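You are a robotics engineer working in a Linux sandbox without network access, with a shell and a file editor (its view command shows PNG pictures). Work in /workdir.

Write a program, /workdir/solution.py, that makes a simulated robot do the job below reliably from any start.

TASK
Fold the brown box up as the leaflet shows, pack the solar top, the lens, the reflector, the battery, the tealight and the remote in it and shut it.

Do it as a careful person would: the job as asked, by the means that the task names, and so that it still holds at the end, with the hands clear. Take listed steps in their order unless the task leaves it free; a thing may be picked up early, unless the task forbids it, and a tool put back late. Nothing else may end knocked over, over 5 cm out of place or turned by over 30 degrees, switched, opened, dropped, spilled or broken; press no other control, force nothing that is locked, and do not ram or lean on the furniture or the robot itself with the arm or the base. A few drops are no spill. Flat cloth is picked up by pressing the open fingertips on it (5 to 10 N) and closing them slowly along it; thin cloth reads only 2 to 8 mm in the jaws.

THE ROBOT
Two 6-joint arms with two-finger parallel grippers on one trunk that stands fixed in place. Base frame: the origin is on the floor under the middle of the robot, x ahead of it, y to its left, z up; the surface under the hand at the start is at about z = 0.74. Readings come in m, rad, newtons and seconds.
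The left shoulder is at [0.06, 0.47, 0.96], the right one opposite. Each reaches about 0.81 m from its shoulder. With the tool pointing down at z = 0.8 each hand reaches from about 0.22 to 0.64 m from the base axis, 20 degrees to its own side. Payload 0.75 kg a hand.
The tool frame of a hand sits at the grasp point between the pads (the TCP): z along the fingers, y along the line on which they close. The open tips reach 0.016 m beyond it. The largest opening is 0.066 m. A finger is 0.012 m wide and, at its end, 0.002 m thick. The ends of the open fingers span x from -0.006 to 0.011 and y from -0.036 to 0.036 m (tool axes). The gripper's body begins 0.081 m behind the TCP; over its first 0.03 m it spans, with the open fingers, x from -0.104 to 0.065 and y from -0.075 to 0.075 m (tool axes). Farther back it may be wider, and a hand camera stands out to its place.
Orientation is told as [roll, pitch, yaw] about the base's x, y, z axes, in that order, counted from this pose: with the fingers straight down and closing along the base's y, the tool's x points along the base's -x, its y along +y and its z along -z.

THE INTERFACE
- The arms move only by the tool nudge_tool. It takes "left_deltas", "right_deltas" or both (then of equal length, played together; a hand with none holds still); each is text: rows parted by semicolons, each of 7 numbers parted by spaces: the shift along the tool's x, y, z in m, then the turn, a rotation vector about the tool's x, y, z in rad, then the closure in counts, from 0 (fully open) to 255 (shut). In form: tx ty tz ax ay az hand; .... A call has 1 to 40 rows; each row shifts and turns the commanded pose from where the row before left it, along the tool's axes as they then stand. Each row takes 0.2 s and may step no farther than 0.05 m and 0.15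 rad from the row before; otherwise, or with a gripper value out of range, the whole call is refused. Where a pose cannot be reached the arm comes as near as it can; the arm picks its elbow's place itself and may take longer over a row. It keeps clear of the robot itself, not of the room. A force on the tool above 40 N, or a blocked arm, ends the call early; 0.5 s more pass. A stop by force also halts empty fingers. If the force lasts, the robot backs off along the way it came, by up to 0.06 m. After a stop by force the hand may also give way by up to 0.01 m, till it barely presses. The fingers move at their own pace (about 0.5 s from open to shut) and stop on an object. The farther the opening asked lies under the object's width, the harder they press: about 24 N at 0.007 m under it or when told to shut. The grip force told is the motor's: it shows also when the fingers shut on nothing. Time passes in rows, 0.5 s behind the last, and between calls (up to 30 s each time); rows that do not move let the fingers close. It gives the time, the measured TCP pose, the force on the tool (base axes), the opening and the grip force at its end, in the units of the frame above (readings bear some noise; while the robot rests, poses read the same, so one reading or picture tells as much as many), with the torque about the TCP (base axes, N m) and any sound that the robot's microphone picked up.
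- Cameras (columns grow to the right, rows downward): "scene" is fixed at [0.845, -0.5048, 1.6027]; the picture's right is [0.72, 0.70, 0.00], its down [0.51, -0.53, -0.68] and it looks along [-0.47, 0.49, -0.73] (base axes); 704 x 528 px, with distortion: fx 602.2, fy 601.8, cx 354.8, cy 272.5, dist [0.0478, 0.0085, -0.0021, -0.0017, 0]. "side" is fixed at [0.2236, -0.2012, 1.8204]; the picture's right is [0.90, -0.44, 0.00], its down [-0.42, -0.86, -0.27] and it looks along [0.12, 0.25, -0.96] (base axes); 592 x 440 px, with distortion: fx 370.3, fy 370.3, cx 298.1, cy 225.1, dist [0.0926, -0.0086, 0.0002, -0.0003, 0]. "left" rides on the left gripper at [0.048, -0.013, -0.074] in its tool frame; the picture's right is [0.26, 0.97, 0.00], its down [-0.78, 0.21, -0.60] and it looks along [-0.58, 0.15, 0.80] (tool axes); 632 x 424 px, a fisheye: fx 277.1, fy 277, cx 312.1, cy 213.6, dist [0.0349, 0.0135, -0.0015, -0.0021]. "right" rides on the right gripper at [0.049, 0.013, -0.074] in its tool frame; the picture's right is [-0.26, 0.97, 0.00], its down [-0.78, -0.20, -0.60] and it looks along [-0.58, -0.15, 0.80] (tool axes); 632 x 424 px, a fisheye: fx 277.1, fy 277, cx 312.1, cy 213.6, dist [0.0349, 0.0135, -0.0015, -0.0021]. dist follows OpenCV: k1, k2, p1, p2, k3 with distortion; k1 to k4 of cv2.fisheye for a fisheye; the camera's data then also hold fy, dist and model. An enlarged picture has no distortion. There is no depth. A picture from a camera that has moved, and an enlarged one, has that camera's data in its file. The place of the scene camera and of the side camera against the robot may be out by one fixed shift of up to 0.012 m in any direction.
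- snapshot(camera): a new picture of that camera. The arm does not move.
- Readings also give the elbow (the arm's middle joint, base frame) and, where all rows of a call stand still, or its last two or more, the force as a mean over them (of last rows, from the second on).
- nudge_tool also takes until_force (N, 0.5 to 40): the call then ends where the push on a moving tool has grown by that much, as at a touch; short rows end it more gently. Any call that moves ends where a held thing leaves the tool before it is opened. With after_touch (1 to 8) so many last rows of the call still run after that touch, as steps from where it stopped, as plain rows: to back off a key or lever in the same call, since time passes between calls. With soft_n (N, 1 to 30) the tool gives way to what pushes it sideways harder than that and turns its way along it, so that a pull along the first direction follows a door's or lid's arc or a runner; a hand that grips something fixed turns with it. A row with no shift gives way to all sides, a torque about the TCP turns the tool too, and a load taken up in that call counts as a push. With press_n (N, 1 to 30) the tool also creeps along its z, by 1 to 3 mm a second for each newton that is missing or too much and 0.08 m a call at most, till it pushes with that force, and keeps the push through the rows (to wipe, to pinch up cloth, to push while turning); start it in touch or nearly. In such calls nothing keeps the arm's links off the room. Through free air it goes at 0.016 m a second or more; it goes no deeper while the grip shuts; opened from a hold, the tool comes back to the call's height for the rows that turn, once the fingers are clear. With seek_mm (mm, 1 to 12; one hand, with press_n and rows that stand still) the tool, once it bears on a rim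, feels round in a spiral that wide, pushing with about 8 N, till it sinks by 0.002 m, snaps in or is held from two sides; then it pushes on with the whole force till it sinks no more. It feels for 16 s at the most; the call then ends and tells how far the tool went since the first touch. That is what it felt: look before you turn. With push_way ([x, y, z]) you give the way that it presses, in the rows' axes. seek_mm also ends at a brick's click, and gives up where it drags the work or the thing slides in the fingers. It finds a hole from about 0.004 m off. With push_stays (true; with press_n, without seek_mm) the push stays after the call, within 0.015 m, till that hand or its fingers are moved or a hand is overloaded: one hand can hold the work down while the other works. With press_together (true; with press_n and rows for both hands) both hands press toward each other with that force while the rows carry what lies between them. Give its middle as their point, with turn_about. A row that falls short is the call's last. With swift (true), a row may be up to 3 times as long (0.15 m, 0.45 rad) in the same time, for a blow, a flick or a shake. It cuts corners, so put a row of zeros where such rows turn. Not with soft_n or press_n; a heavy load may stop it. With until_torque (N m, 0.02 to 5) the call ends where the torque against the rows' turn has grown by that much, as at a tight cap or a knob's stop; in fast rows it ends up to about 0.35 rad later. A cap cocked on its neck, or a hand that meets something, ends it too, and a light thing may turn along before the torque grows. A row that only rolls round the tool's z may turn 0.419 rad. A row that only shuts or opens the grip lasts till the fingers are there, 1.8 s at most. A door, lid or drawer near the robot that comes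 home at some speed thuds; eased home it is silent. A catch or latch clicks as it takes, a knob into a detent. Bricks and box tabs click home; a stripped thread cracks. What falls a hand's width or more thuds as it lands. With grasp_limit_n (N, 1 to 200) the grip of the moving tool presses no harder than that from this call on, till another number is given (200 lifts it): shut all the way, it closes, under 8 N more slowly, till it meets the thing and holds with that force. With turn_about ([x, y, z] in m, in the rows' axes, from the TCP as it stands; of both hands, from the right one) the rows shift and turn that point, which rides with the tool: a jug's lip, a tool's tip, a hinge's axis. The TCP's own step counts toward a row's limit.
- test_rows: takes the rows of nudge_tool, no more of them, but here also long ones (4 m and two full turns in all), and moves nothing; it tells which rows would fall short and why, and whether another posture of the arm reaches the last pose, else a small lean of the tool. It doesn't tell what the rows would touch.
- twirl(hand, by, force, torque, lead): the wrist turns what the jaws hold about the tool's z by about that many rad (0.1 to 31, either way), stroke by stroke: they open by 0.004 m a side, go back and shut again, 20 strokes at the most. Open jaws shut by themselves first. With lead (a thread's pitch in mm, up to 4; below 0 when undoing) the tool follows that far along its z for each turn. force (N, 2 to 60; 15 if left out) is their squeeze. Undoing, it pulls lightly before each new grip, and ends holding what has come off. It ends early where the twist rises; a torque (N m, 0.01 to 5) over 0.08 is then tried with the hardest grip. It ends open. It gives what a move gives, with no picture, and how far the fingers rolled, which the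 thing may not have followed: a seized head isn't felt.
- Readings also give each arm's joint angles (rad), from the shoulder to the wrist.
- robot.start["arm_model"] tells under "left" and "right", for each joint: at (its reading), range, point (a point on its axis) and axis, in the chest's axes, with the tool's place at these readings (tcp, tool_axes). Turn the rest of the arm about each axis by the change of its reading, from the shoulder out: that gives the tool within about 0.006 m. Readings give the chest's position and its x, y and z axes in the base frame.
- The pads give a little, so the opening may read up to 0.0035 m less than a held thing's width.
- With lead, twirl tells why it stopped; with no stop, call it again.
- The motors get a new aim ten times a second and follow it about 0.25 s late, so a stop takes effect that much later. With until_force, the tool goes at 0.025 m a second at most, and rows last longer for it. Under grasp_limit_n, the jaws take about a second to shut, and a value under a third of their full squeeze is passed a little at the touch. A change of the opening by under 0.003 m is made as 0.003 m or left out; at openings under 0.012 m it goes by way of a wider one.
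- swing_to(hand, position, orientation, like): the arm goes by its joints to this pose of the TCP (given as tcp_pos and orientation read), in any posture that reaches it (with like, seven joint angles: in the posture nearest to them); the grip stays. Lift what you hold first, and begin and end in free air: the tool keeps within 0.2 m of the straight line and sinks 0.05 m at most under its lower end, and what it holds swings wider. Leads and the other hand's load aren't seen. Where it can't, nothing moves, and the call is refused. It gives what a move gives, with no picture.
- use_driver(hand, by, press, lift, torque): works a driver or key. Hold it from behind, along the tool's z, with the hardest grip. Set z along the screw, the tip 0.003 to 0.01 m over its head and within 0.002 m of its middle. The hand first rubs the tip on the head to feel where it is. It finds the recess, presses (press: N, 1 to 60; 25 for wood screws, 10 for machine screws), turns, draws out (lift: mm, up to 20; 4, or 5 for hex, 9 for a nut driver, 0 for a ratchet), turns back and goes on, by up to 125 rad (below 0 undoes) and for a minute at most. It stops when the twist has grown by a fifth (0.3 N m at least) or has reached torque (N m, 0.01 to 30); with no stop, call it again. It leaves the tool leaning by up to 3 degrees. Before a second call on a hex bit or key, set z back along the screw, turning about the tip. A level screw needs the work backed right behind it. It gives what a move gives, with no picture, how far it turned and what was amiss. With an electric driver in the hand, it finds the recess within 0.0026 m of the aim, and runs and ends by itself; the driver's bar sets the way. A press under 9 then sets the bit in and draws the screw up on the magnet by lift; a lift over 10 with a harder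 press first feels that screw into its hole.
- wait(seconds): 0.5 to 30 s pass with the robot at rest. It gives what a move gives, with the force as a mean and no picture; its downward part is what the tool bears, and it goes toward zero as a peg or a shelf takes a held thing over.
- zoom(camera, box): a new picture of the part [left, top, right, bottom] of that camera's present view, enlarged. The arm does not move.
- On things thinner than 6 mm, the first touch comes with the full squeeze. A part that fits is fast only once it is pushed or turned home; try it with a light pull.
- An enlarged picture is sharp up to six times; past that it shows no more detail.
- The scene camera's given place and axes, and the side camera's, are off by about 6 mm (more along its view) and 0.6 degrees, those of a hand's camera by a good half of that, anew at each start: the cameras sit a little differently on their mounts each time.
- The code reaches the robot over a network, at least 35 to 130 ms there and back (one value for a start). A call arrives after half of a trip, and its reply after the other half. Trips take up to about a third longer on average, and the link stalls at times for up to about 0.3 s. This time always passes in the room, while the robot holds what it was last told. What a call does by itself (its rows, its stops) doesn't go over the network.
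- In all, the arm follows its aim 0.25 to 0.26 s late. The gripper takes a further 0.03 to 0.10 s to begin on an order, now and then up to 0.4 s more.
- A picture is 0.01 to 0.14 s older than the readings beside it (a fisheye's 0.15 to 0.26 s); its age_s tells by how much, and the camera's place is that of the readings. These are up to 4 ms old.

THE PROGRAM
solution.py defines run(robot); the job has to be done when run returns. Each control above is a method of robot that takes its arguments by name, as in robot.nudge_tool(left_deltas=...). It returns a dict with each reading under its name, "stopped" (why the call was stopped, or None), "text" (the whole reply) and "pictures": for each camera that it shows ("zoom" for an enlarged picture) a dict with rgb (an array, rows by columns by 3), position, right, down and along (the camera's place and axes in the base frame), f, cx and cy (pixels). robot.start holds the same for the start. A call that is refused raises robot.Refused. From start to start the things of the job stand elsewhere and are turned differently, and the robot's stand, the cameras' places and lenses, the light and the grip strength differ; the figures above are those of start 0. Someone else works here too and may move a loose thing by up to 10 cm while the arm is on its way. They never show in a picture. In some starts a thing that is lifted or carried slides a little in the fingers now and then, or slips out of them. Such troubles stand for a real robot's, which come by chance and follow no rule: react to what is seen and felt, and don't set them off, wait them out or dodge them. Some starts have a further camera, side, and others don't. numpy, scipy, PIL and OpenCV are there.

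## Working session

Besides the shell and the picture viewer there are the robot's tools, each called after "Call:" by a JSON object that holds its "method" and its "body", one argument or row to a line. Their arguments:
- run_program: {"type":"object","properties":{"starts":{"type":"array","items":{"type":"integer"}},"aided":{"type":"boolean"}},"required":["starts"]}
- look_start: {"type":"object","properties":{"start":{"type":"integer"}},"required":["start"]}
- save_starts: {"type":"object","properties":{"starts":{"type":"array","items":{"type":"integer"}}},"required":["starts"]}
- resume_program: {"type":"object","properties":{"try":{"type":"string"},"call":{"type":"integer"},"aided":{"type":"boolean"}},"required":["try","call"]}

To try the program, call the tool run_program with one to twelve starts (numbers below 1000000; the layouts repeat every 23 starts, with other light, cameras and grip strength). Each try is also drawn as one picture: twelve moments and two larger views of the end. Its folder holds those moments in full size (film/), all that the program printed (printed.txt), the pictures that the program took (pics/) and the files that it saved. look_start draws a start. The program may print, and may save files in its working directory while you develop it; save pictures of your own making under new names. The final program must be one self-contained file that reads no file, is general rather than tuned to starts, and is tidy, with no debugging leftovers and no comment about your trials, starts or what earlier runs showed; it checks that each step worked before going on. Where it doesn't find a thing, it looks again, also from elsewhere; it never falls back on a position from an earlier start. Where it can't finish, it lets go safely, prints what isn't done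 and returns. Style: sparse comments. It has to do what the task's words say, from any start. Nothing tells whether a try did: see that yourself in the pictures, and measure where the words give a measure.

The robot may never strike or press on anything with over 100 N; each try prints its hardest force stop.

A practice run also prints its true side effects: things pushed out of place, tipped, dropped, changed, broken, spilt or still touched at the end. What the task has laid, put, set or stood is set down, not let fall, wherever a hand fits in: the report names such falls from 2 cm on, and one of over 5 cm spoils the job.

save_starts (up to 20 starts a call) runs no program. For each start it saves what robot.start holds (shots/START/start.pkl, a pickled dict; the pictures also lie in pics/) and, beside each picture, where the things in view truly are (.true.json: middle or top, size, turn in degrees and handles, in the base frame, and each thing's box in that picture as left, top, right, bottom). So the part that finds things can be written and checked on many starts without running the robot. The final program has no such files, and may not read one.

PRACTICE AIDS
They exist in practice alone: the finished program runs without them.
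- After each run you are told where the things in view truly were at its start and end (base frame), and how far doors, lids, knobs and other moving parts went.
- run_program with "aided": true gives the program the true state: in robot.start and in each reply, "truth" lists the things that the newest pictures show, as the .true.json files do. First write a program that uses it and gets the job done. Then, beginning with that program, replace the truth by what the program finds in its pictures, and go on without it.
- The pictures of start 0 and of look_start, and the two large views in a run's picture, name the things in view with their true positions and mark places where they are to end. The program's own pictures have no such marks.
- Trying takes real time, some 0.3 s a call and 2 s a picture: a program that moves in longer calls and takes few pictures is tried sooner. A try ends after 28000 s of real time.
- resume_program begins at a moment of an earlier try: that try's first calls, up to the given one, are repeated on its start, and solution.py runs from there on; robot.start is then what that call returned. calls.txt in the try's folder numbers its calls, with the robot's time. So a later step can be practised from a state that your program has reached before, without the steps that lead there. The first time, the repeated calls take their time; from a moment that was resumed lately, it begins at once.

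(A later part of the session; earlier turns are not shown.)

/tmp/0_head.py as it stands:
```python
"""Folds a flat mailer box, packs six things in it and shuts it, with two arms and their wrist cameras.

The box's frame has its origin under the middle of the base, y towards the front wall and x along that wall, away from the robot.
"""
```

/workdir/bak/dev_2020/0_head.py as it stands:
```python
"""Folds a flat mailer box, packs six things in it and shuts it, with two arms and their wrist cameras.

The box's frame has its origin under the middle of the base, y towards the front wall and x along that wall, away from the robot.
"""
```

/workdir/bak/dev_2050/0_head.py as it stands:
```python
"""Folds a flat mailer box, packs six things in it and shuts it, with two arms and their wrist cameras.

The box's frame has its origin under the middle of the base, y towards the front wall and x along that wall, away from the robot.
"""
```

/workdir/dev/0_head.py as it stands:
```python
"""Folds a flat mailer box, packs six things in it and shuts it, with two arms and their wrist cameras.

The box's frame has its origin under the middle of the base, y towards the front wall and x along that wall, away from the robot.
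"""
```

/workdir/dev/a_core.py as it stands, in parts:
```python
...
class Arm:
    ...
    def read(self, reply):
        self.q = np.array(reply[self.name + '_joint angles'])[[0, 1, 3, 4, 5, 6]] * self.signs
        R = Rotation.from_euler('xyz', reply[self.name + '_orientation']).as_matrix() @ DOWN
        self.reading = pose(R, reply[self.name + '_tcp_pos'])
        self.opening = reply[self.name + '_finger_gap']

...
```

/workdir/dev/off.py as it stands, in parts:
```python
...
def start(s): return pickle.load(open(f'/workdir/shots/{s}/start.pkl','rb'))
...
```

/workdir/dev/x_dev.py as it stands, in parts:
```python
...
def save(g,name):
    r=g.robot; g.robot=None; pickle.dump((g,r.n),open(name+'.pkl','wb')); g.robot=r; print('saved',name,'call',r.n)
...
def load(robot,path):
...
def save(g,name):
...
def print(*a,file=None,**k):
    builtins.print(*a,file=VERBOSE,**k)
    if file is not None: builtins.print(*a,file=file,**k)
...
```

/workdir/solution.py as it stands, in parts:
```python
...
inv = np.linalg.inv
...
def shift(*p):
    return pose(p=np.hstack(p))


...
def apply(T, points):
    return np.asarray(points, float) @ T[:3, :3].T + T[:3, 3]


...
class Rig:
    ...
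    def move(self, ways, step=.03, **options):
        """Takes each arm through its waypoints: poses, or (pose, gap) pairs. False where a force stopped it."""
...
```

View /tmp/w250.png

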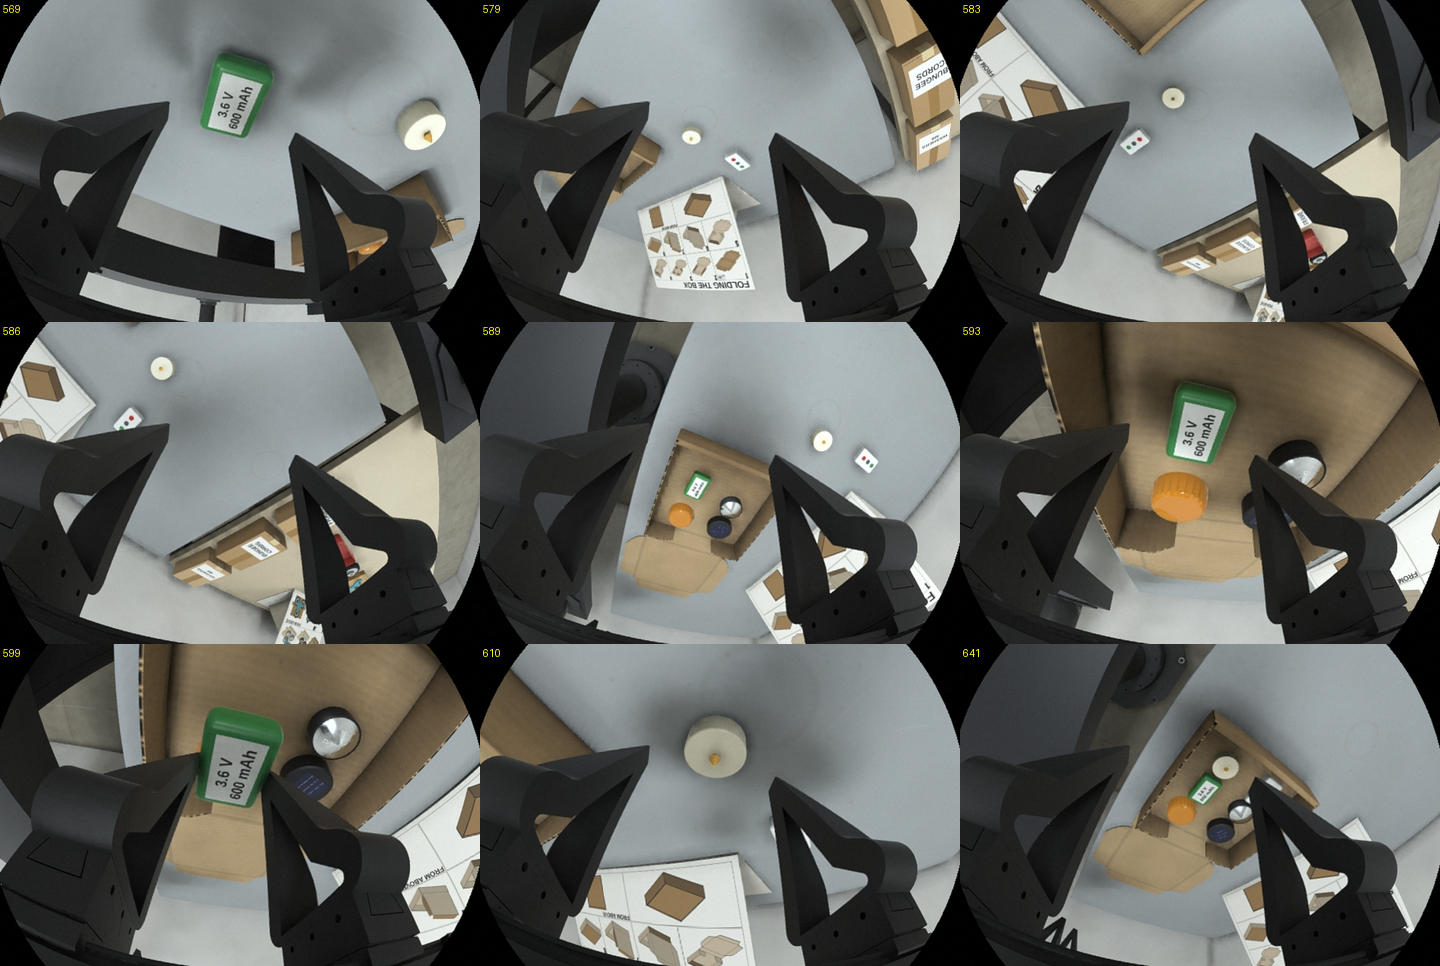

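```bash
cd /workdir; cat > /tmp/packstat.py <<'E'
import glob,re,os,sys
for d in sorted(glob.glob('runs/0[789][0-9]_start*')):
    n=int(os.path.basename(d)[:3])
    if n not in (70,72,74,76,77,80,81,82,86,87,92,93,94,95): continue
    ps=sorted(glob.glob(d+'/pics/*.png'))
    L=[int(os.path.basename(p).split('_')[0]) for p in ps if p.endswith('left.png')]
    R={int(os.path.basename(p).split('_')[0]) for p in ps if p.endswith('right.png')}
    solo=[i for i in sorted(L) if i>150 and i+1 not in R]
    pairs=[i for i in L if solo and solo[0]<i<solo[-1] and i+1 in R]
    print(os.path.basename(d)[:3]+':'+d.split('start')[1], len(solo), ('S%d'%len(pairs)) if pairs else '', end=' | ')
E
python3 /tmp/packstat.py; echo; cat /tmp/sv.sh; cat dev/x44.py | head -60; cat dev/mk.sh
```

```text
070:46 15  | 070:48 17  | 070:50 17  | 070:51 21  | 070:52 14  | 070:53 19  | 070:63 15  | 070:66 14  | 072:47 16  | 072:56 15  | 072:57 17  | 072:58 13  | 072:59 0  | 072:60 1  | 072:61 13  | 072:62 16  | 074:50 14  | 074:54 15  | 074:59 18  | 074:60 15  | 074:64 16  | 074:65 19  | 074:67 15  | 074:68 13  | 076:100 15  | 076:101 16  | 076:102 15  | 076:103 13  | 076:104 13  | 076:105 18  | 076:106 15  | 076:107 16  | 076:108 17 S13 | 076:109 15  | 077:110 13  | 077:111 15  | 077:112 19  | 077:113 16  | 077:114 15  | 077:115 13  | 077:116 14  | 077:117 14  | 077:118 13  | 077:119 14  | 077:120 17  | 077:121 14  | 080:103 15  | 080:106 19  | 080:107 16  | 080:109 16  | 080:112 15  | 080:113 0  | 080:118 13  | 080:119 14  | 080:121 14  | 080:122 16  | 081:123 18  | 081:124 16  | 081:125 14 S11 | 081:126 14  | 081:127 14  | 081:128 18  | 081:129 0  | 081:130 14  | 081:131 15  | 081:132 15  | 081:133 13  | 082:129 15  | 082:132 15  | 086:106 15  | 086:122 16  | 086:129 18  | 086:132 15  | 086:53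 16  | 086:57 14  | 086:61 14  | 086:68 13  | 087:134 15  | 087:135 16  | 087:136 15  | 087:137 15  | 087:138 16  | 087:139 15  | 087:140 13  | 087:141 14  | 087:142 13  | 087:143 21  | 087:144 13  | 087:145 16  | 092:146 15  | 092:147 16  | 092:148 13  | 092:149 14  | 092:150 16  | 092:151 18  | 092:152 15  | 092:153 13  | 092:154 17  | 092:155 15  | 092:156 15  | 092:157 15  | 093:158 14  | 093:159 17  | 093:160 13  | 093:161 13  | 093:162 16  | 093:163 13  | 093:164 13  | 093:165 15  | 093:166 16  | 093:167 14  | 093:168 16  | 093:169 15  | 094:170 17  | 094:171 13  | 094:172 14  | 094:173 15  | 094:174 16  | 094:175 15  | 094:176 13  | 094:177 15  | 094:178 16  | 094:179 13  | 094:180 15  | 095:123456 13  | 095:18777 16  | 095:250001 20  | 095:333337 15  | 095:40210 13  | 095:480123 15  | 095:5003 14  | 095:612345 15  | 095:777001 13  | 095:850050 17  | 095:99991 13  | 095:999983 14  | 
cut -c1-230 /workdir/runs/$1/verbose.txt | grep -v '^TEXT' | sed 's/fwall=[0-9.]* //;s/innerwall=[0-9.]* //;s/walltop=[0-9.]* //;s/.lidwing=[0-9.]* //g'
JLOG=[]
_play=Rig.play
def _logplay(g,plan,**k):
    before={a.name:(a.q.copy(),a.way.copy()) for a in g.arms}
    r=_play(g,plan,**k)
    import inspect
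    st=[f.function for f in inspect.stack(0)[1:5]]
    for a in plan:
        JLOG.append(dict(n=g.robot.n,tag=TAG[0],st=st,arm=a.name,q0=before[a.name][0],q=a.q.copy(),aim=a.aim.copy(),way=a.way.copy(),trim=a.trim.copy(),off=a.tip()-apply(a.goal,fingertip()),tip=a.tip(),F=g.robot.last[a.name+'_ft_force'],Tq=g.robot.last[a.name+'_ft_torque'],gap=a.opening,cmd=a.solve(a.mount@a.sent,a.aim,.06)+a.offsets if a.solve(a.mount@a.sent,a.aim,.06) is not None else None))
    return r
Rig.play=_logplay
def run(robot):
    def f():
        job=Job(Spy(robot))
        job.find_blank(); job.fold_sides(); job.fold_ears(); job.fold_front(); job.pack(); job.fold_lid(); job.shut()
    guarded(f)
    pickle.dump(JLOG,open('jlog.pkl','wb'))
#!/bin/bash
cd /workdir/dev; cat a_*.py b_*.py x_dev.py "$@" > ../solution.py; python3 -c "import ast;ast.parse(open('../solution.py').read())"
```

```bash
cd /workdir; for f in runs/0[6789][0-9]_start*/verbose.txt; do grep -n -i "left the tool" $f | cut -c1-160 | sed "s|^|${f:5:14} |"; done | awk '{print}' | wc -l; python3 - <<'E'
import glob,pickle,re,os
import numpy as np
for f in sorted(glob.glob('/workdir/runs/0[89][0-9]_start*/jlog.pkl')):
    J=pickle.load(open(f,'rb'))
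    b=[j for j in J if 'bring' in j['st'][:2] ]
    s=[j for j in J if 'set_down' in j['st'][:3]]
    lost=[(j['n'],round(j['gap'],3)) for j in b if j['gap']<.02]
    lost2=[(j['n'],round(j['gap'],3)) for j in s if j['gap']<.02]
    if b: print(f.split('/')[3], len(b), lost, lost2[:1], 'carry-end tip z', np.round([j['tip'][2]-.74 for j in b],3))
E
```

```text
86
080_start103 6 [] [] carry-end tip z [0.085 0.082 0.08  0.083 0.08  0.082]
080_start106 6 [] [] carry-end tip z [0.082 0.085 0.082 0.082 0.082 0.08 ]
080_start107 6 [] [] carry-end tip z [0.085 0.087 0.082 0.082 0.082 0.083]
080_start109 6 [] [] carry-end tip z [0.084 0.085 0.085 0.085 0.083 0.085]
080_start112 6 [] [] carry-end tip z [0.085 0.082 0.083 0.082 0.08  0.083]
080_start118 6 [] [] carry-end tip z [0.084 0.087 0.084 0.083 0.082 0.086]
080_start119 6 [] [] carry-end tip z [0.086 0.084 0.083 0.082 0.079 0.081]
080_start121 6 [] [] carry-end tip z [0.082 0.082 0.083 0.082 0.081 0.082]
080_start122 6 [] [] carry-end tip z [0.085 0.087 0.084 0.084 0.082 0.082]
082_start129 6 [] [] carry-end tip z [0.084 0.085 0.082 0.083 0.083 0.076]
082_start132 6 [] [] carry-end tip z [0.083 0.083 0.082 0.081 0.082 0.083]
086_start106 6 [] [] carry-end tip z [0.084 0.086 0.084 0.083 0.081 0.079]
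086_start122 6 [] [] carry-end tip z [0.083 0.083 0.083 0.083 0.082 0.081]
086_start129 6 [] [] carry-end tip z [0.083 0.081 0.083 0.082 0.081 0.08 ]
086_start132 6 [] [] carry-end tip z [0.082 0.087 0.084 0.083 0.083 0.084]
086_start53 6 [] [] carry-end tip z [0.084 0.086 0.083 0.082 0.081 0.081]
086_start57 6 [] [] carry-end tip z [0.083 0.082 0.083 0.08  0.081 0.083]
086_start61 6 [] [] carry-end tip z [0.083 0.082 0.083 0.084 0.082 0.081]
086_start68 6 [] [] carry-end tip z [0.084 0.085 0.085 0.083 0.079 0.084]
092_start146 6 [] [] carry-end tip z [0.085 0.086 0.082 0.083 0.079 0.082]
092_start147 6 [] [] carry-end tip z [0.081 0.085 0.085 0.083 0.084 0.083]
092_start148 6 [] [] carry-end tip z [0.086 0.085 0.083 0.082 0.081 0.084]
092_start149 6 [] [] carry-end tip z [0.083 0.084 0.085 0.083 0.081 0.084]
092_start150 6 [] [] carry-end tip z [0.087 0.083 0.082 0.081 0.081 0.081]
092_start151 6 [] [] carry-end tip z [0.084 0.084 0.083 0.082 0.082 0.083]
092_start152 6 [] [] carry-end tip z [0.085 0.083 0.084 0.081 0.08  0.078]
092_start153 6 [] [] carry-end tip z [0.083 0.084 0.083 0.083 0.084 0.081]
092_start154 6 [] [] carry-end tip z [0.085 0.085 0.085 0.084 0.082 0.087]
092_start155 6 [] [] carry-end tip z [0.084 0.088 0.082 0.085 0.087 0.084]
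092_start156 6 [] [] carry-end tip z [0.084 0.078 0.084 0.08  0.08  0.082]
092_start157 6 [] [] carry-end tip z [0.087 0.084 0.085 0.085 0.085 0.085]
```

```bash
cd /workdir; grep -h -i -B1 "left the tool" runs/092_start14[6-9]/verbose.txt | cut -c1-200 | head -12; echo; python3 - <<'E'
import glob,re,collections
c=collections.Counter()
for f in sorted(glob.glob('/workdir/runs/0*_start*/verbose.txt')):
    L=open(f).read().split('\n')
    for i,l in enumerate(L):
        if 'left the tool' in l and not l.startswith('TEXT'):
            c[re.sub(r'[-\d.]+','',l[:40])]+=1
print(c.most_common(12))
E
cat runs/095_start250001/calls.txt | sed -n 512,522p
```

```text
 a 225 e [1.6 9.7] b [-6.   2.9] gap 36 39 fwall=90.6 walltop=98.4 innerwall=21.2 [0.413, -0.096] -180.0
TEXT 397 nudge_tool stopped in row 4 (left hand): the held thing left the tool; the commanded pose is now the measured one
stopped: stopped in row 4 (left hand): the held thing left the tool; the commanded pose is now the measured one
--
 a 225 e [1.6 3.9] b [-6.7  0.7] gap 36 38 fwall=90.5 walltop=98.4 innerwall=31.9 [0.408, -0.095] -179.0
TEXT 406 nudge_tool stopped in row 3 (left hand): the held thing left the tool; the commanded pose is now the measured one
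stopped: stopped in row 3 (left hand): the held thing left the tool; the commanded pose is now the measured one
--
 a 225 e [1.7 3.9] b [-6.   3.4] gap 36 39 fwall=90.6 walltop=98.6 innerwall=30.2 [0.41, -0.096] -180.0
TEXT 413 nudge_tool stopped in row 3 (left hand): the held thing left the tool; the commanded pose is now the measured one
stopped: stopped in row 3 (left hand): the held thing left the tool; the commanded pose is now the measured one
 a 240 e [4.1 4. ] b [-8.4  1. ] gap 29 25 fwall=90.5 walltop=97.4 innerwall=59.5 [0.412, -0.098] -180.0

[('stopped: stopped in row  (left hand): t', 49), ('creasing the front wall TEXT  nudge_t', 2), ('stopped: stopped in row  (right hand):', 2), ('folding the front wall TEXT  nudge_t', 1)]
512 1095.2 s nudge_tool
513 1096.4 s wait
514 1096.5 s snapshot
515 1098.2 s nudge_tool
516 1099.0 s nudge_tool
517 1099.8 s nudge_tool
518 1101.2 s nudge_tool
519 1106.8 s nudge_tool
520 1113.8 s nudge_tool
521 1114.6 s swing_to
522 1115.8 s wait
```

```bash
cd /workdir; python3 - <<'E'
import glob,os
from PIL import Image, ImageDraw
def solo(d):
    ps=sorted(glob.glob(d+'/pics/*.png'))
    L=[int(os.path.basename(p).split('_')[0]) for p in ps if p.endswith('left.png')]
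    R={int(os.path.basename(p).split('_')[0]) for p in ps if p.endswith('right.png')}
    return [i for i in sorted(L) if i>150 and i+1 not in R]
ds=['runs/087_start143','runs/081_start123','runs/081_start128','runs/076_start105','runs/095_start250001']
W,H=140,94
S=Image.new('RGB',(W*11,H*2*len(ds)))
for r,d in enumerate(ds):
    for i,n in enumerate(solo(d)):
        im=Image.open(f'{d}/pics/{n:03d}_left.png').convert('RGB').crop((100,20,540,315)).resize((W,H),Image.LANCZOS)
        ImageDraw.Draw(im).text((2,2),f'{d[-3:]}:{n}',fill=(255,0,0))
        S.paste(im,((i%11)*W,(2*r+i//11)*H))
S.save('/tmp/solo.png')
E
```

```text
(no output)
```

View /tmp/solo.png

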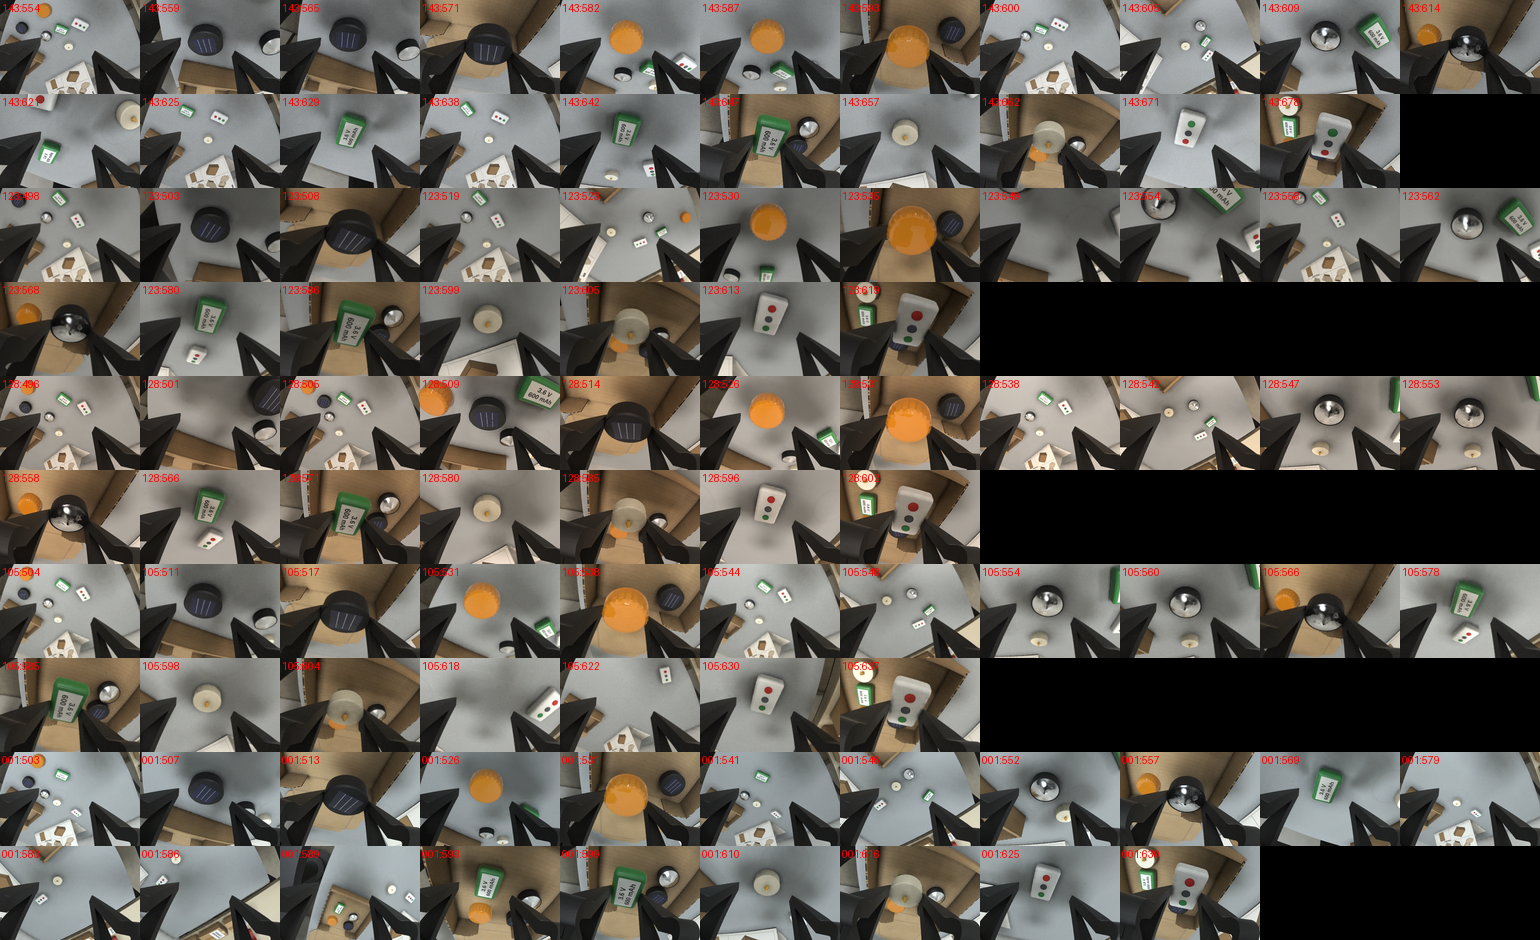

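```bash
cd /workdir; cat dev/x49.py | cut -c1-220; cat dev/ts3.py | cut -c1-220; sed -n 1,60p dev/x_dev.py | cut -c1-200; cat dev/final.sh
```

```text
def adopt(robot,path):
    job=loadjob(robot,path)
    for a in job.rig.arms: a.read(robot.start); a.restart(); a.astray=True
    return job
def run(robot):
    def f():
        job=adopt(robot,'087_start138/c755')
        job.shut()
    guarded(f)
# offline: calibrate from an unaided run's pictures and track its last surveys
import sys
sys.argv,ARGS=sys.argv[:1],sys.argv[1:]
src=open('/workdir/dev/tc1.py').read().split("if __name__")[0].replace("    c=[o[1]","    globals().update(JOB=job,VIEW=view)\n    c=[o[1]")
exec(src)
run=ARGS[0]; builtins.print(one(run)); job=JOB; print=builtins.print
np.set_printoptions(precision=4)
P=f'/workdir/runs/{run}/pics/'
A=dict(FLAT); A.update({k:90 for k in A if 'side' in k or 'ear' in k.split()[-1] or k in FRONT}); A.update({'near wing':96,'far wing':98,'flap':58,'back wall':0,'lid':0})
B=shift(.41,.19,TABLE)
def V(*n): return [VIEW(glob.glob(P+f'{k}_*.json')[0]) for k in n]
for n,moved in (((790,791),['flap']),((813,814,817,818),['back wall']),((856,857,860,861),['back wall','flap'])):
    B,A,q=track(V(*n),B,A,moved); print(n,round(q,2),B[:2,3],np.degrees(to_vector(B)[5]).round(1),{k:round(v) for k,v in A.items()})
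    if n[0]==813:
        job.B,job.angles=B,dict(A); job.rig.robot.n=755; 
        for k in ('look','move','travel'): job.rig.__dict__.pop(k,None)
        r=job.rig.robot; job.rig.robot=None
        class G: robot=r
        save(job,'/workdir/runs/087_start138/c755',G)
    for k in n:
        b,a,q=fit_box(V(k),B,A,spans=(.008,.005,.003,.003)); print('   ',k,round(q,2),b[:2,3])
for a in job.rig.arms: print(a.name,a.offsets,to_vector(a.mount))


import pickle, os
np.set_printoptions(linewidth=200, suppress=True, precision=1)
class Spy:
    def __init__(s, robot, n=0): s.r=robot; s.n=n; s.start=robot.start; s.Refused=robot.Refused; s.truth={}; s.note(robot.start)
    def note(s, r):
        for t in r.get('truth',[]) or []: s.truth[t['name']]=t
        s.fresh={t['name'] for t in r.get('truth',[]) or []}; s.last=r
    def __getattr__(s, k):
        def f(**kw):
            r=getattr(s.r,k)(**kw); s.n+=1; s.note(r); return r
        return f
def short(n): return n[10:].replace('right','N').replace('left','F').replace(' ','').replace('front','f').replace('back','b')
def ang(g): return ' '.join(f"{short(n)}={t['now']:.1f}" for n,t in g.robot.truth.items() if 'now' in t and abs(t['now'])>.5 and n in g.robot.fresh)
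def truebox(g):
    t=g.robot.truth['brown box']; return pose(rot(Z,t['yaw']+180),[*t['centre'][:2],.74])
def tell(g,tag,*arms):
    B=inv(truebox(g)); t=g.robot.truth['brown box']; s=tag
    for a in arms:
        s+=f" {a.name[0]} tip {1000*apply(B,a.tip())} off {1000*(a.tip()-apply(a.goal,fingertip()))} F {np.round(g.robot.last[a.name+'_ft_force'])} gap {1000*a.opening:.0f}"
    print(s,'|',ang(g),'| box',t['centre'],t['yaw'],t['tilt'])
def save(g,name):
    r=g.robot; g.robot=None; pickle.dump((g,r.n),open(name+'.pkl','wb')); g.robot=r; print('saved',name,'call',r.n)
class U(pickle.Unpickler):
    def find_class(s,m,n): return globals()[n] if n in globals() and isinstance(globals()[n],type) else super().find_class(m,n)
def load(robot,path):
    d,n=pickle.load(open('/workdir/runs/'+path+'.pkl','rb'))
    def mk(o):
        if isinstance(o,dict) and '__cls' in o:
            if id(o) not in seen:
                x=seen[id(o)]=object.__new__(globals()[o['__cls']]); x.__dict__.update({k:mk(v) for k,v in o.items() if k!='__cls'})
            return seen[id(o)]
        if isinstance(o,(list,tuple)): return type(o)(mk(v) for v in o)
        if isinstance(o,dict): return {k:mk(v) for k,v in o.items()}
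        return o
    seen={}; g=mk(d); g.robot=Spy(robot,n); return g
def save(g,name):
    seen={}
    def un(o):
        if isinstance(o,Spy): return None
        if type(o).__name__ in globals() and isinstance(o,globals()[type(o).__name__]) and hasattr(o,'__dict__'):
            if id(o) not in seen:
                x=seen[id(o)]={'__cls':type(o).__name__}; x.update({k:un(v) for k,v in o.__dict__.items()})
            return seen[id(o)]
        if isinstance(o,(list,tuple)): return type(o)(un(v) for v in o)
        if isinstance(o,dict): return {k:un(v) for k,v in o.items()}
        return o
    pickle.dump((un(g),g.robot.n),open(name+'.pkl','wb')); print('saved',name,'call',g.robot.n)
def aided_calibration(g):
    B=truebox(g)
    g.swing(g.right,pose(DOWN,[.3,-.45,1.0]))
    for arm,sg in ((g.left,1),(g.right,-1)):
        S=[]
        for yaw,lean,side,p in ((60,25,0,(.36,.1,.9)),(90,45,0,(.40,.02,.84)),(0,30,10,(.3,.05,.88)),(-30,20,-10,(.3,0,.92)),(120,35,20,(.5,.1,.87)),(160,30,10,(.5,.12,.92)),(90,10,-15,(.4,.12,.85)),(
            R=rot(X,-sg*lean)@rot(Y,-side)@rot(Z,-sg*yaw)@DOWN
            T=pose(R,np.array(p)*[1,sg,1]+[0,-.1*(sg<0),0])
            if S: g.move({arm:[T]})
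            else: g.swing(arm,T)
            v=g.look(arm.name); C,H,n=sight_blank(v,inv(B)@v.T)
#!/bin/bash
cd /workdir/dev; cat 0_head.py a_*.py b_*.py | grep -v 'note(' > ../solution.py; python3 -m pyflakes ../solution.py 2>/dev/null; python3 -c "import ast;ast.parse(open('../solution.py').read())"; wc -l ../solution.py
```

```bash
cd /workdir; cat > dev/x51.py <<'E'
def run(robot):
    np.set_printoptions(precision=1, suppress=True)
    rig=Rig(robot); arm=rig.left
    def show(tag,r=None):
        s=robot.snapshot(camera='left')
        t=[t for t in s.get('truth',[]) if t['name']=='battery']
        r=r or robot.start
        rel=1000*apply(inv(arm.reading),t[0]['centre']) if t else None
        print(tag,'gap',r['left_finger_gap'],'grip',r['left_finger_force'],'F',r['left_ft_force'],'tcp',r['left_tcp_pos'],'rel',rel,{k:v for k,v in t[0].items() if k in('centre','yaw','tilt','size')} if t else None, r.get('stopped'))
    print(robot.start['text'][:500]); show('closed')
    arm.gap=0
    last={}
    call=rig.call
    def c(*a,**k):
        last['r']=call(*a,**k); return last['r']
    rig.call=c
    T=arm.goal
    for tag,d in (('lift',(0,0,.04)),('y1',(-.03,-.08,.04)),('y2',(-.05,-.14,.04)),('up',(-.05,-.14,.074)),('y3',(-.07,-.22,.074)),('y4',(-.09,-.31,.074)),('hold',(-.09,-.31,.074)),('hold',(-.09,-.31,.074))):
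        rig.move({arm:[shift(*d)@T]},step=.02); show(tag,last['r'])
E
cd dev; cat 0_head.py a_*.py b_*.py | grep -v 'note(' > /tmp/base.py; cat /tmp/base.py x51.py > ../solution.py; cmp /tmp/base.py ../bak/final_2050.py && echo base-is-final
```

```text
base-is-final
```

Call:
{"method": "resume_program", "body": {
  "try": "095_start250001",
  "call": 518,
  "aided": true
}}

```text
start 250001: the program ran to its end; ended at 1112 s after 17 calls; force stops 0; side effects: spare battery was dropped, not set down; battery was let fall 8 cm into its place; picture: runs/096_start250001/film.png
truly, at the start (base frame, m): brown box middle [0.416, -0.064, 0.741], turned 174.0 degrees; solar top middle [0.357, 0.218, 0.75], turned -3.0 degrees; brown box inside top [0.415, -0.065, 0.743], turned 174.0 degrees; lens middle [0.341, 0.322, 0.751], turned -23.0 degrees; reflector middle [0.449, 0.211, 0.752], turned -23.0 degrees; battery middle [0.442, 0.337, 0.748], turned 18.0 degrees; tealight middle [0.519, 0.215, 0.753], turned 7.0 degrees; remote middle [0.642, 0.23, 0.748], turned -4.0 degrees; brown box right side middle [0.289, -0.049, 0.741], turned to 0.0 degrees (shut 90.0, open 0.0); brown box right front ear middle [0.304, 0.082, 0.741], turned to -0.0 degrees (shut 90.0, open 0.0); brown box front wall middle [0.43, 0.068, 0.741], turned to -0.0 degrees (shut 90.0, open 0.0); brown box wall top middle [0.434, 0.096, 0.741], turned to -0.0 degrees (shut 90.0, open 0.0); brown box inner wall middle [0.437, 0.125, 0.741], turned to 0.0 degrees (shut 90.0, open 0.0); brown box right back ear middle [0.275, -0.18, 0.741], turned to 0.0 degrees (shut 90.0, open 0.0); brown box back wall middle [0.401, -0.195, 0.741], turned to -0.0 degrees (shut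 90.0, open 0.0); brown box left side middle [0.542, -0.078, 0.741], turned to 0.0 degrees (shut 90.0, open 0.0)
truly, at the end (base frame, m): brown box middle [0.395, 0.02, 0.741], turned -180.0 degrees; solar top middle [0.436, -0.037, 0.753], turned -18.0 degrees; brown box inside top [0.395, 0.019, 0.743], turned -180.0 degrees; lens middle [0.351, -0.039, 0.754], turned -54.0 degrees; reflector middle [0.435, 0.019, 0.755], turned -68.0 degrees; battery middle [0.358, 0.023, 0.751], turned 20.0 degrees; tealight middle [0.519, 0.215, 0.753], turned 7.0 degrees; remote middle [0.642, 0.23, 0.748], turned -4.0 degrees; brown box right side middle [0.294, 0.02, 0.767], turned to 90.4 degrees (shut 90.0, open 0.0); brown box wall top middle [0.395, 0.124, 0.793], turned to 88.9 degrees (shut 90.0, open 0.0); brown box inner wall middle [0.395, 0.12, 0.768], turned to 90.3 degrees (shut 90.0, open 0.0); brown box right front ear middle [0.323, 0.124, 0.767], turned to 89.6 degrees (shut 90.0, open 0.0); brown box front wall middle [0.395, 0.127, 0.767], turned to 89.4 degrees (shut 90.0, open 0.0); brown box right back ear middle [0.323, -0.083, 0.767], turned to 90.1 degrees (shut 90.0, open 0.0); brown box left side middle [0.497, 0.021, 0.767], turned to 89.2 degrees (shut 90.0, open 0.0); brown box left back ear middle [0.469, -0.084, 0.767], turned to 86.6 degrees (shut 90.0, open 0.0)
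truly, parts that move: brown box right side turns from 90 (shut) to 0 (open) degrees: 0 at the start, -0.1 to 155.9 on the way, 90.4 at the end; brown box right front ear turns from 90 (shut) to 0 (open) degrees: -0 at the start, -62.1 to 157 on the way, 89.6 at the end; brown box front wall turns from 90 (shut) to 0 (open) degrees: -0 at the start, -0.1 to 90.5 on the way, 89.4 at the end; brown box wall top turns from 90 (shut) to 0 (open) degrees: -0 at the start, -0 to 98.2 on the way, 88.9 at the end; brown box inner wall turns from 90 (shut) to 0 (open) degrees: 0 at the start, 0 to 110 on the way, 90.3 at the end; brown box right back ear turns from 90 (shut) to 0 (open) degrees: 0 at the start, -62 to 156 on the way, 90.1 at the end; brown box back wall turns from 90 (shut) to 0 (open) degrees: -0 at the start, -3.2 to 12.6 on the way, 0 at the end; brown box left side turns from 90 (shut) to 0 (open) degrees: 0 at the start, 0 to 146.9 on the way, 89.2 at the end
clock: 1101.2
left_tcp_pos: [0.4405, 0.3341, 0.7675]
left_orientation: [0.026, -0.243, -2.793]
left_ft_force: [-2.2, 0.4, 0.2]
left_mean force: [-1.3, 0.42, -1.8]
left_ft_torque: [-0.03, -0.33, 0.02]
left_finger_gap: 0.0331
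left_finger_force: 29.1
left_joint angles: [0.264, 0.62, 0.0, 1.717, 0.19, 0.997, -2.646]
left_elbow: [0.275, 0.4119, 1.17]
right_tcp_pos: [0.258, -0.2888, 0.9419]
right_orientation: [0.014, -0.303, 0.398]
right_ft_force: [0.7, 0.3, -0.3]
right_mean force: [0.24, -0.32, 0.22]
closed gap 0.0331 grip 29.1 F [-2.2, 0.4, 0.2] tcp [0.4405, 0.3341, 0.7675] rel [ 7.  -0.4 17.3] {'centre': [0.443, 0.335, 0.749], 'size': [0.052, 0.034, 0.017], 'yaw': 19.0, 'tilt': 0} None
lift gap 0.0331 grip 28.5 F [0.3, -0.4, -7.0] tcp [0.4488, 0.3329, 0.8207] rel [ 7.1 -0.8 17.6] {'centre': [0.452, 0.334, 0.802], 'size': [0.052, 0.034, 0.017], 'yaw': 19.0, 'tilt': 3} None
y1 gap 0.0331 grip 29.2 F [-8.4, 5.7, 2.9] tcp [0.4185, 0.2519, 0.8222] rel [ 7.6 -1.7 16.9] {'centre': [0.422, 0.254, 0.804], 'size': [0.052, 0.034, 0.017], 'yaw': 19.0, 'tilt': 3} None
y2 gap 0.0331 grip 28.9 F [-9.2, 6.1, 1.6] tcp [0.3968, 0.1919, 0.8217] rel [ 7.5 -1.9 17.5] {'centre': [0.4, 0.194, 0.803], 'size': [0.052, 0.034, 0.017], 'yaw': 19.0, 'tilt': 3} None
up gap 0.0331 grip 28.6 F [1.5, -2.2, -7.9] tcp [0.396, 0.1933, 0.854] rel [ 8.3 -2.  16.6] {'centre': [0.4, 0.196, 0.836], 'size': [0.052, 0.034, 0.017], 'yaw': 19.0, 'tilt': 3} None
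y3 gap 0.0331 grip 29.0 F [-10.3, 9.5, -0.6] tcp [0.375, 0.1108, 0.857] rel [ 8.9 -1.8 20.5] {'centre': [0.379, 0.113, 0.835], 'size': [0.052, 0.034, 0.017], 'yaw': 20.0, 'tilt': 2} None
y4 gap 0.0106 grip 0.0 F [-10.4, 13.1, 0.0] tcp [0.3551, 0.0218, 0.858] rel [ 25.2  -5.6 103.9] {'centre': [0.358, 0.023, 0.751], 'size': [0.052, 0.034, 0.017], 'yaw': 20.0, 'tilt': 0} None
hold gap 0.0 grip 20.5 F [-2.9, 4.9, -0.8] tcp [0.3551, 0.0214, 0.8592] rel [ 25.5  -5.9 105. ] {'centre': [0.358, 0.023, 0.751], 'size': [0.052, 0.034, 0.017], 'yaw': 20.0, 'tilt': 0} stopped in row 1 (left hand): the held thing left the tool; the commanded pose is now the measured one
hold gap 0.0 grip 21.1 F [1.2, -1.1, 4.3] tcp [0.3545, 0.0217, 0.8542] rel [27.2 -5.7 99.5] {'centre': [0.358, 0.023, 0.751], 'size': [0.052, 0.034, 0.017], 'yaw': 20.0, 'tilt': 0} None
```

```bash
cd /workdir; cp bak/final_2050.py solution.py
cat dev/a_ypack.py | sed -n 18,90p; grep -n "def put_in" -A26 dev/b_job.py; cat dev/tc1.py | cut -c1-200; grep -n "def loadjob" -A12 dev/x_dev.py | cut -c1-200; grep -n "def guarded" -A14 dev/x_dev.py | cut -c1-200; grep -n "^def note" -A10 dev/x_dev.py | cut -c1-200
```

```text
def tray_walls(B):
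    return [(B @ shift(x, y, 0), length, width, .054) for x, y, length, width in
            ((.1015, 0, .006, .213), (-.1015, 0, .006, .213), (0, .103, .203, .01), (0, -.103, .203, .006))]


def plan_grasp(arm, item, P, Q, obstacles):
    """The poses that take the item at P and set it down at Q (frames under the item, x along it)."""
    points, found = hand_points(item.opening), []
    for lean in 15, 5, 22, 30, 38:
        held = tool_at(rot(Y, lean) @ rot(Z, 180) @ DOWN, [0, 0, .0075])
        for spin in range(0, 360, 180 if item.length > item.width else 15):
            take, put = P @ turn(Z, spin) @ held, Q @ held
            joints = [arm.solve(shift(0, 0, z) @ T) for T in (take, put) for z in (-.01, .08)]
            if all(q is not None and q[1] < 1.1 for q in joints):
                x, _, z = (apply(take, points) - P[:3, 3]).T
                tight = sum(max(.006 - clearance(apply(T, points), obstacles), 0) for T in (take, put))
                overhang = max((x - .5 * z).max() - .02, 0) * (P[0, 3] > .5)
                twist = np.abs(joints[0] - joints[2])[3:].max() + np.abs(joints[0] - arm.aim)[3:].max()
                found.append((abs(lean - 15) + 6 * twist + 3000 * tight + 1000 * overhang, take, put))
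    if not found:
        raise Trouble('a thing lies out of reach')
    return min(found, key=lambda grasp: grasp[0])[1:]


def hover_over(rig, arm, take, gap):
    T = take @ shift(0, 0, -.03)
    way = to_vector(inv(arm.goal) @ T)
    if np.linalg.norm(way[:3]) > .02 or np.linalg.norm(way[3:]) > .2:
        if arm.goal[2, 3] < TABLE + .09:
            rig.move({arm: [shift(0, 0, .05) @ arm.goal]})
        rig.travel({arm: (shift(0, 0, .06) @ T, OPEN)})
    rig.move({arm: [(T, gap)]}, step=.02)
    rig.settle([arm], .002)


def grasp(rig, arm, item, take):
    """Goes down and shuts the fingers. True where the item is between them."""
    rig.move({arm: [(take @ shift(0, 0, -.025), item.opening), take]}, step=.01)
    if (arm.now - take)[2, 3] < .008:
        rig.settle([arm], .002, 2)
        rig.move({arm: [(take, 0), take, take]})
        if item.fills(arm.opening):
            return True
    rig.move({arm: [(take, item.opening), take, shift(0, 0, .08) @ take]}, step=.02)
    arm.astray = True
    return False


def bring(rig, arm, take, put, B):
    """Carries what the hand holds low over the table, and higher only over the tray."""
    way = [shift(0, 0, .04) @ take]
    before, after = (apply(inv(B), T[:3, 3])[1] for T in (take, put))
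    if before > .19:
        way.append(shift(0, 0, .04) @ take @ from_vector(to_vector(inv(take) @ put) * (before - .175) / (before - after)))
    rig.move({arm: way + [shift(0, 0, .034) @ way[-1], shift(0, 0, .072) @ put]}, step=.02)


def set_down(rig, arm, item, put):
    """Lowers what the hand holds and lets it go. True where it was still there."""
    rig.move({arm: [shift(0, 0, .03) @ put]}, step=.015)
    rig.settle([arm], .002)
    rig.move({arm: [put, arm.pushing(put, -2 * Z)]}, step=.008)
    held = item.fills(arm.opening)
    rig.move({arm: [(put, item.width + .007), put, put, shift(0, 0, .08) @ put]}, step=.015)
    return held
210:    def put_in(self, name):
211-        rig, arm, item = self.rig, self.rig.left, ITEMS[name]
212-        poses = self.find(name) and self.aim_at(name)
213-        self.seen.pop(name, None)
214-        if not poses or not grasp(rig, arm, item, poses[0]):
215-            return False
216-        take, put = poses
217-        self.holding = item, take
218-        bring(rig, arm, take, put, self.B)
219-        if item.fills(arm.opening):
220-            view = rig.look('left')
221-            B, _, quality = fit_box([view], self.B, self.angles, spans=(.008, .005, .003, .003))
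222-            record(rig, [view], 'over'); print('  over', round(quality, 2), 1000 * (B - self.B)[:2, 3])  # note(
223-            if quality < .5 or np.linalg.norm((B - self.B)[:2, 3]) > .012:
224-                put = inv(self.B) @ put
225-                self.survey()
226-                put = self.B @ put
227-                rig.travel({arm: shift(0, 0, .09) @ put})
228-        if item.fills(arm.opening) and set_down(rig, arm, item, put):
229-            self.packed[name] = self.slot(name)
230-        else:
231-            self.seen.clear()
232-        self.holding = None
233-        report_item(self, name)  # note(
234-        return name in self.packed
235-
236-    def pack(self):
import sys,json,time,os
os.environ['OMP_NUM_THREADS']=os.environ['OPENBLAS_NUM_THREADS']='1'
exec(open('/workdir/dev/logs.py').read())
cv2.setNumThreads(1)
from PIL import Image
L=getlog('080_start113'); EYE={n:inv(L[i]['views'][0]['tool'])@L[i]['views'][0]['T'] for n,i in (('left',0),('right',8))}
def pic(f):
    d=json.load(open(f)); d['rgb']=np.array(Image.open(f[:-5]+'.png').convert('RGB')); return d
def one(run):
    n=int(run.split('start')[1]); job=Job(Fake(n%23)); rig=job.rig
    t=[t for t in json.load(open(f'/workdir/shots/{n%23}/pics/000_scene.true.json'))['things'] if t['name']=='brown box'][0]
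    TB=pose(rot(Z,t['yaw']+180),[*t['centre'][:2],.74])
    fs=sorted(glob.glob(f'/workdir/runs/{run}/pics/*.json')); first=[f for f in fs if '/000_' in f]; rest=[f for f in fs if '/000_' not in f][:16]
    if len(rest)<16: return run+' short'
    def view(f):
        name=f.split('_')[-1][:-5]; d=pic(f); arm={'left':rig.left,'right':rig.right}.get(name)
        if arm:
            T=View(d,name).T; nom=object.__new__(Arm); nom.__dict__.update(shoulder=arm.shoulder,offsets=np.zeros(6),mount=np.eye(4))
            arm.reading=T@inv(EYE[name]); arm.q=nom.solve(arm.reading,None,.06)
        return View(d,name,arm)
    job.B=search_box([view(f) for f in first],shift(.45,0,TABLE),FLAT,(),.24,range(0,360,10),.02)
    e0=to_vector(inv(TB)@job.B)
    it=iter(rest); rig.look=lambda *a: view(next(it)); rig.move=rig.travel=lambda *a,**k: None
    out=[]; globals()['record']=lambda *a: None; globals()['print']=lambda *a: out.append(a)
    t0=time.time(); ok=job.calibrate(); e=to_vector(inv(TB)@job.B)
    c=[o[1] for o in out]; m=[o[2] for o in out]
    return (run,ok,min(c),c[0],c[8],max(m),m[-1],sum(a==b for a,b in zip(m,m[1:])),np.round(1000*e[:2]),round(np.degrees(e[5]),1),np.round(1000*e0[:2]),round(time.time()-t0))
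if __name__=='__main__':
    from multiprocessing import Pool
    runs=sorted(os.path.basename(r) for r in glob.glob('/workdir/runs/*') if re.match(sys.argv[1],os.path.basename(r)) and os.path.isdir(r))
    R=Pool(os.cpu_count()).map(one,runs,1); pickle.dump(R,open('/tmp/tc1.pkl','wb'))
    R=[r for r in R if not isinstance(r,str)]
    builtins.print(len(R),'ok',sum(r[1] for r in R),'min count',sorted(r[2] for r in R)[:8],'first',sorted(min(r[3:5]) for r in R)[:8],'max misfit',sorted(r[5] for r in R)[-6:],'secs',max(r[-1] for r 
    for r in R:
        if not r[1] or r[2]<75 or r[5]>1.3 or np.abs(r[8]).max()>8 or abs(r[9])>1.2: builtins.print(*r)
127:def loadjob(robot,path):
128-    job=load(robot,path); job.rig.robot=job.robot; del job.robot
129-    job.rig.__dict__.setdefault('stops',0); job.__dict__.setdefault('cut_short',False)
130-    return job
131-_note=Spy.note
132-def _jump(s,r):
133-    for t in r.get('truth',[]) or []:
134-        o=s.truth.get(t['name'])
135-        if o and t['name'] in getattr(s,'fresh',()) and (t['name'] in ITEMS or t['name']=='brown box'):
136-            d=np.linalg.norm(np.subtract(o['centre'],t['centre'])[:2]); near=min(np.linalg.norm(np.subtract(r.get(h+'_tcp_pos',[0,0,0]),t['centre'])) for h in ('left','right'))
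137-            if d>.015 and not re.search('moving|placing',TAG[0]) and (near>.05): print('JUMP',t['name'],s.n,o['centre'],t['centre'],round(near,3),file=OUT)
138-    _note(s,r)
139-Spy.note=_jump
147:def guarded(f):
148-    import traceback
149-    try: f(); end='DONE'
150-    except Exception as e: print(traceback.format_exc()); end=f'FAILED {TAG[0]}: {e!r}'
151-    finish(); open('verbose.txt','w').write(VERBOSE.getvalue()); builtins.print(end)
152-
153-def report(job,views,B,angles,q):
154-    g=job.rig; record(g,views,'survey'); LOG[-1].update(B=B,angles=angles,B0=job.B,angles0=dict(job.angles))
155-    v=to_vector(inv(truebox(g))@B); T=job.__dict__.setdefault('truth',dict(FLAT)); old=dict(T); out=[]
156-    for n,t in g.robot.truth.items():
157-        if 'now' in t and n.startswith('brown box') and n in g.robot.fresh:
158-            k=partname(n); T[k]=t['now']
159-    for k in FLAT:
160-        if abs(T[k]-old[k])>4 or abs(angles[k]-job.angles[k])>5: out.append(f"{short('brown box '+k.replace('near','right').replace('far','left'))}={angles[k]:.0f}/{T[k]:.0f}")
161-    print(f' q{100*q:.0f} [{1000*v[0]:.0f} {1000*v[1]:.0f} {np.degrees(v[5]):.1f}]',*out,f'@{B[0,3]:.3f},{B[1,3]:.3f},{np.degrees(to_vector(B)[5]):.0f}',file=OUT)
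75:def note(g,text,only=''):
76-    b=g.robot.truth['brown box']
77-    print(text,*[w for w in ang(g).split() if re.search(only,w) and abs(float(w.split('=')[1]))>1],b['centre'][:2],b['yaw'],*(['tilt',b['tilt']] if b['tilt'] else []))
78-SEEN=set()
79-_call=Rig.call
80-def _hear(g,c,**k):
81-    r=_call(g,c,**k)
82-    for l in r.get('text','').split('\n'):
83-        if re.search('sound|click|thud|heard',l,re.I): print('HEARD',l[:150])
84-        elif l.strip() and not re.match(r'(left|right)_|clock|chest',l):
85-            key=re.sub(r'[-\d.]+','#',l)
```

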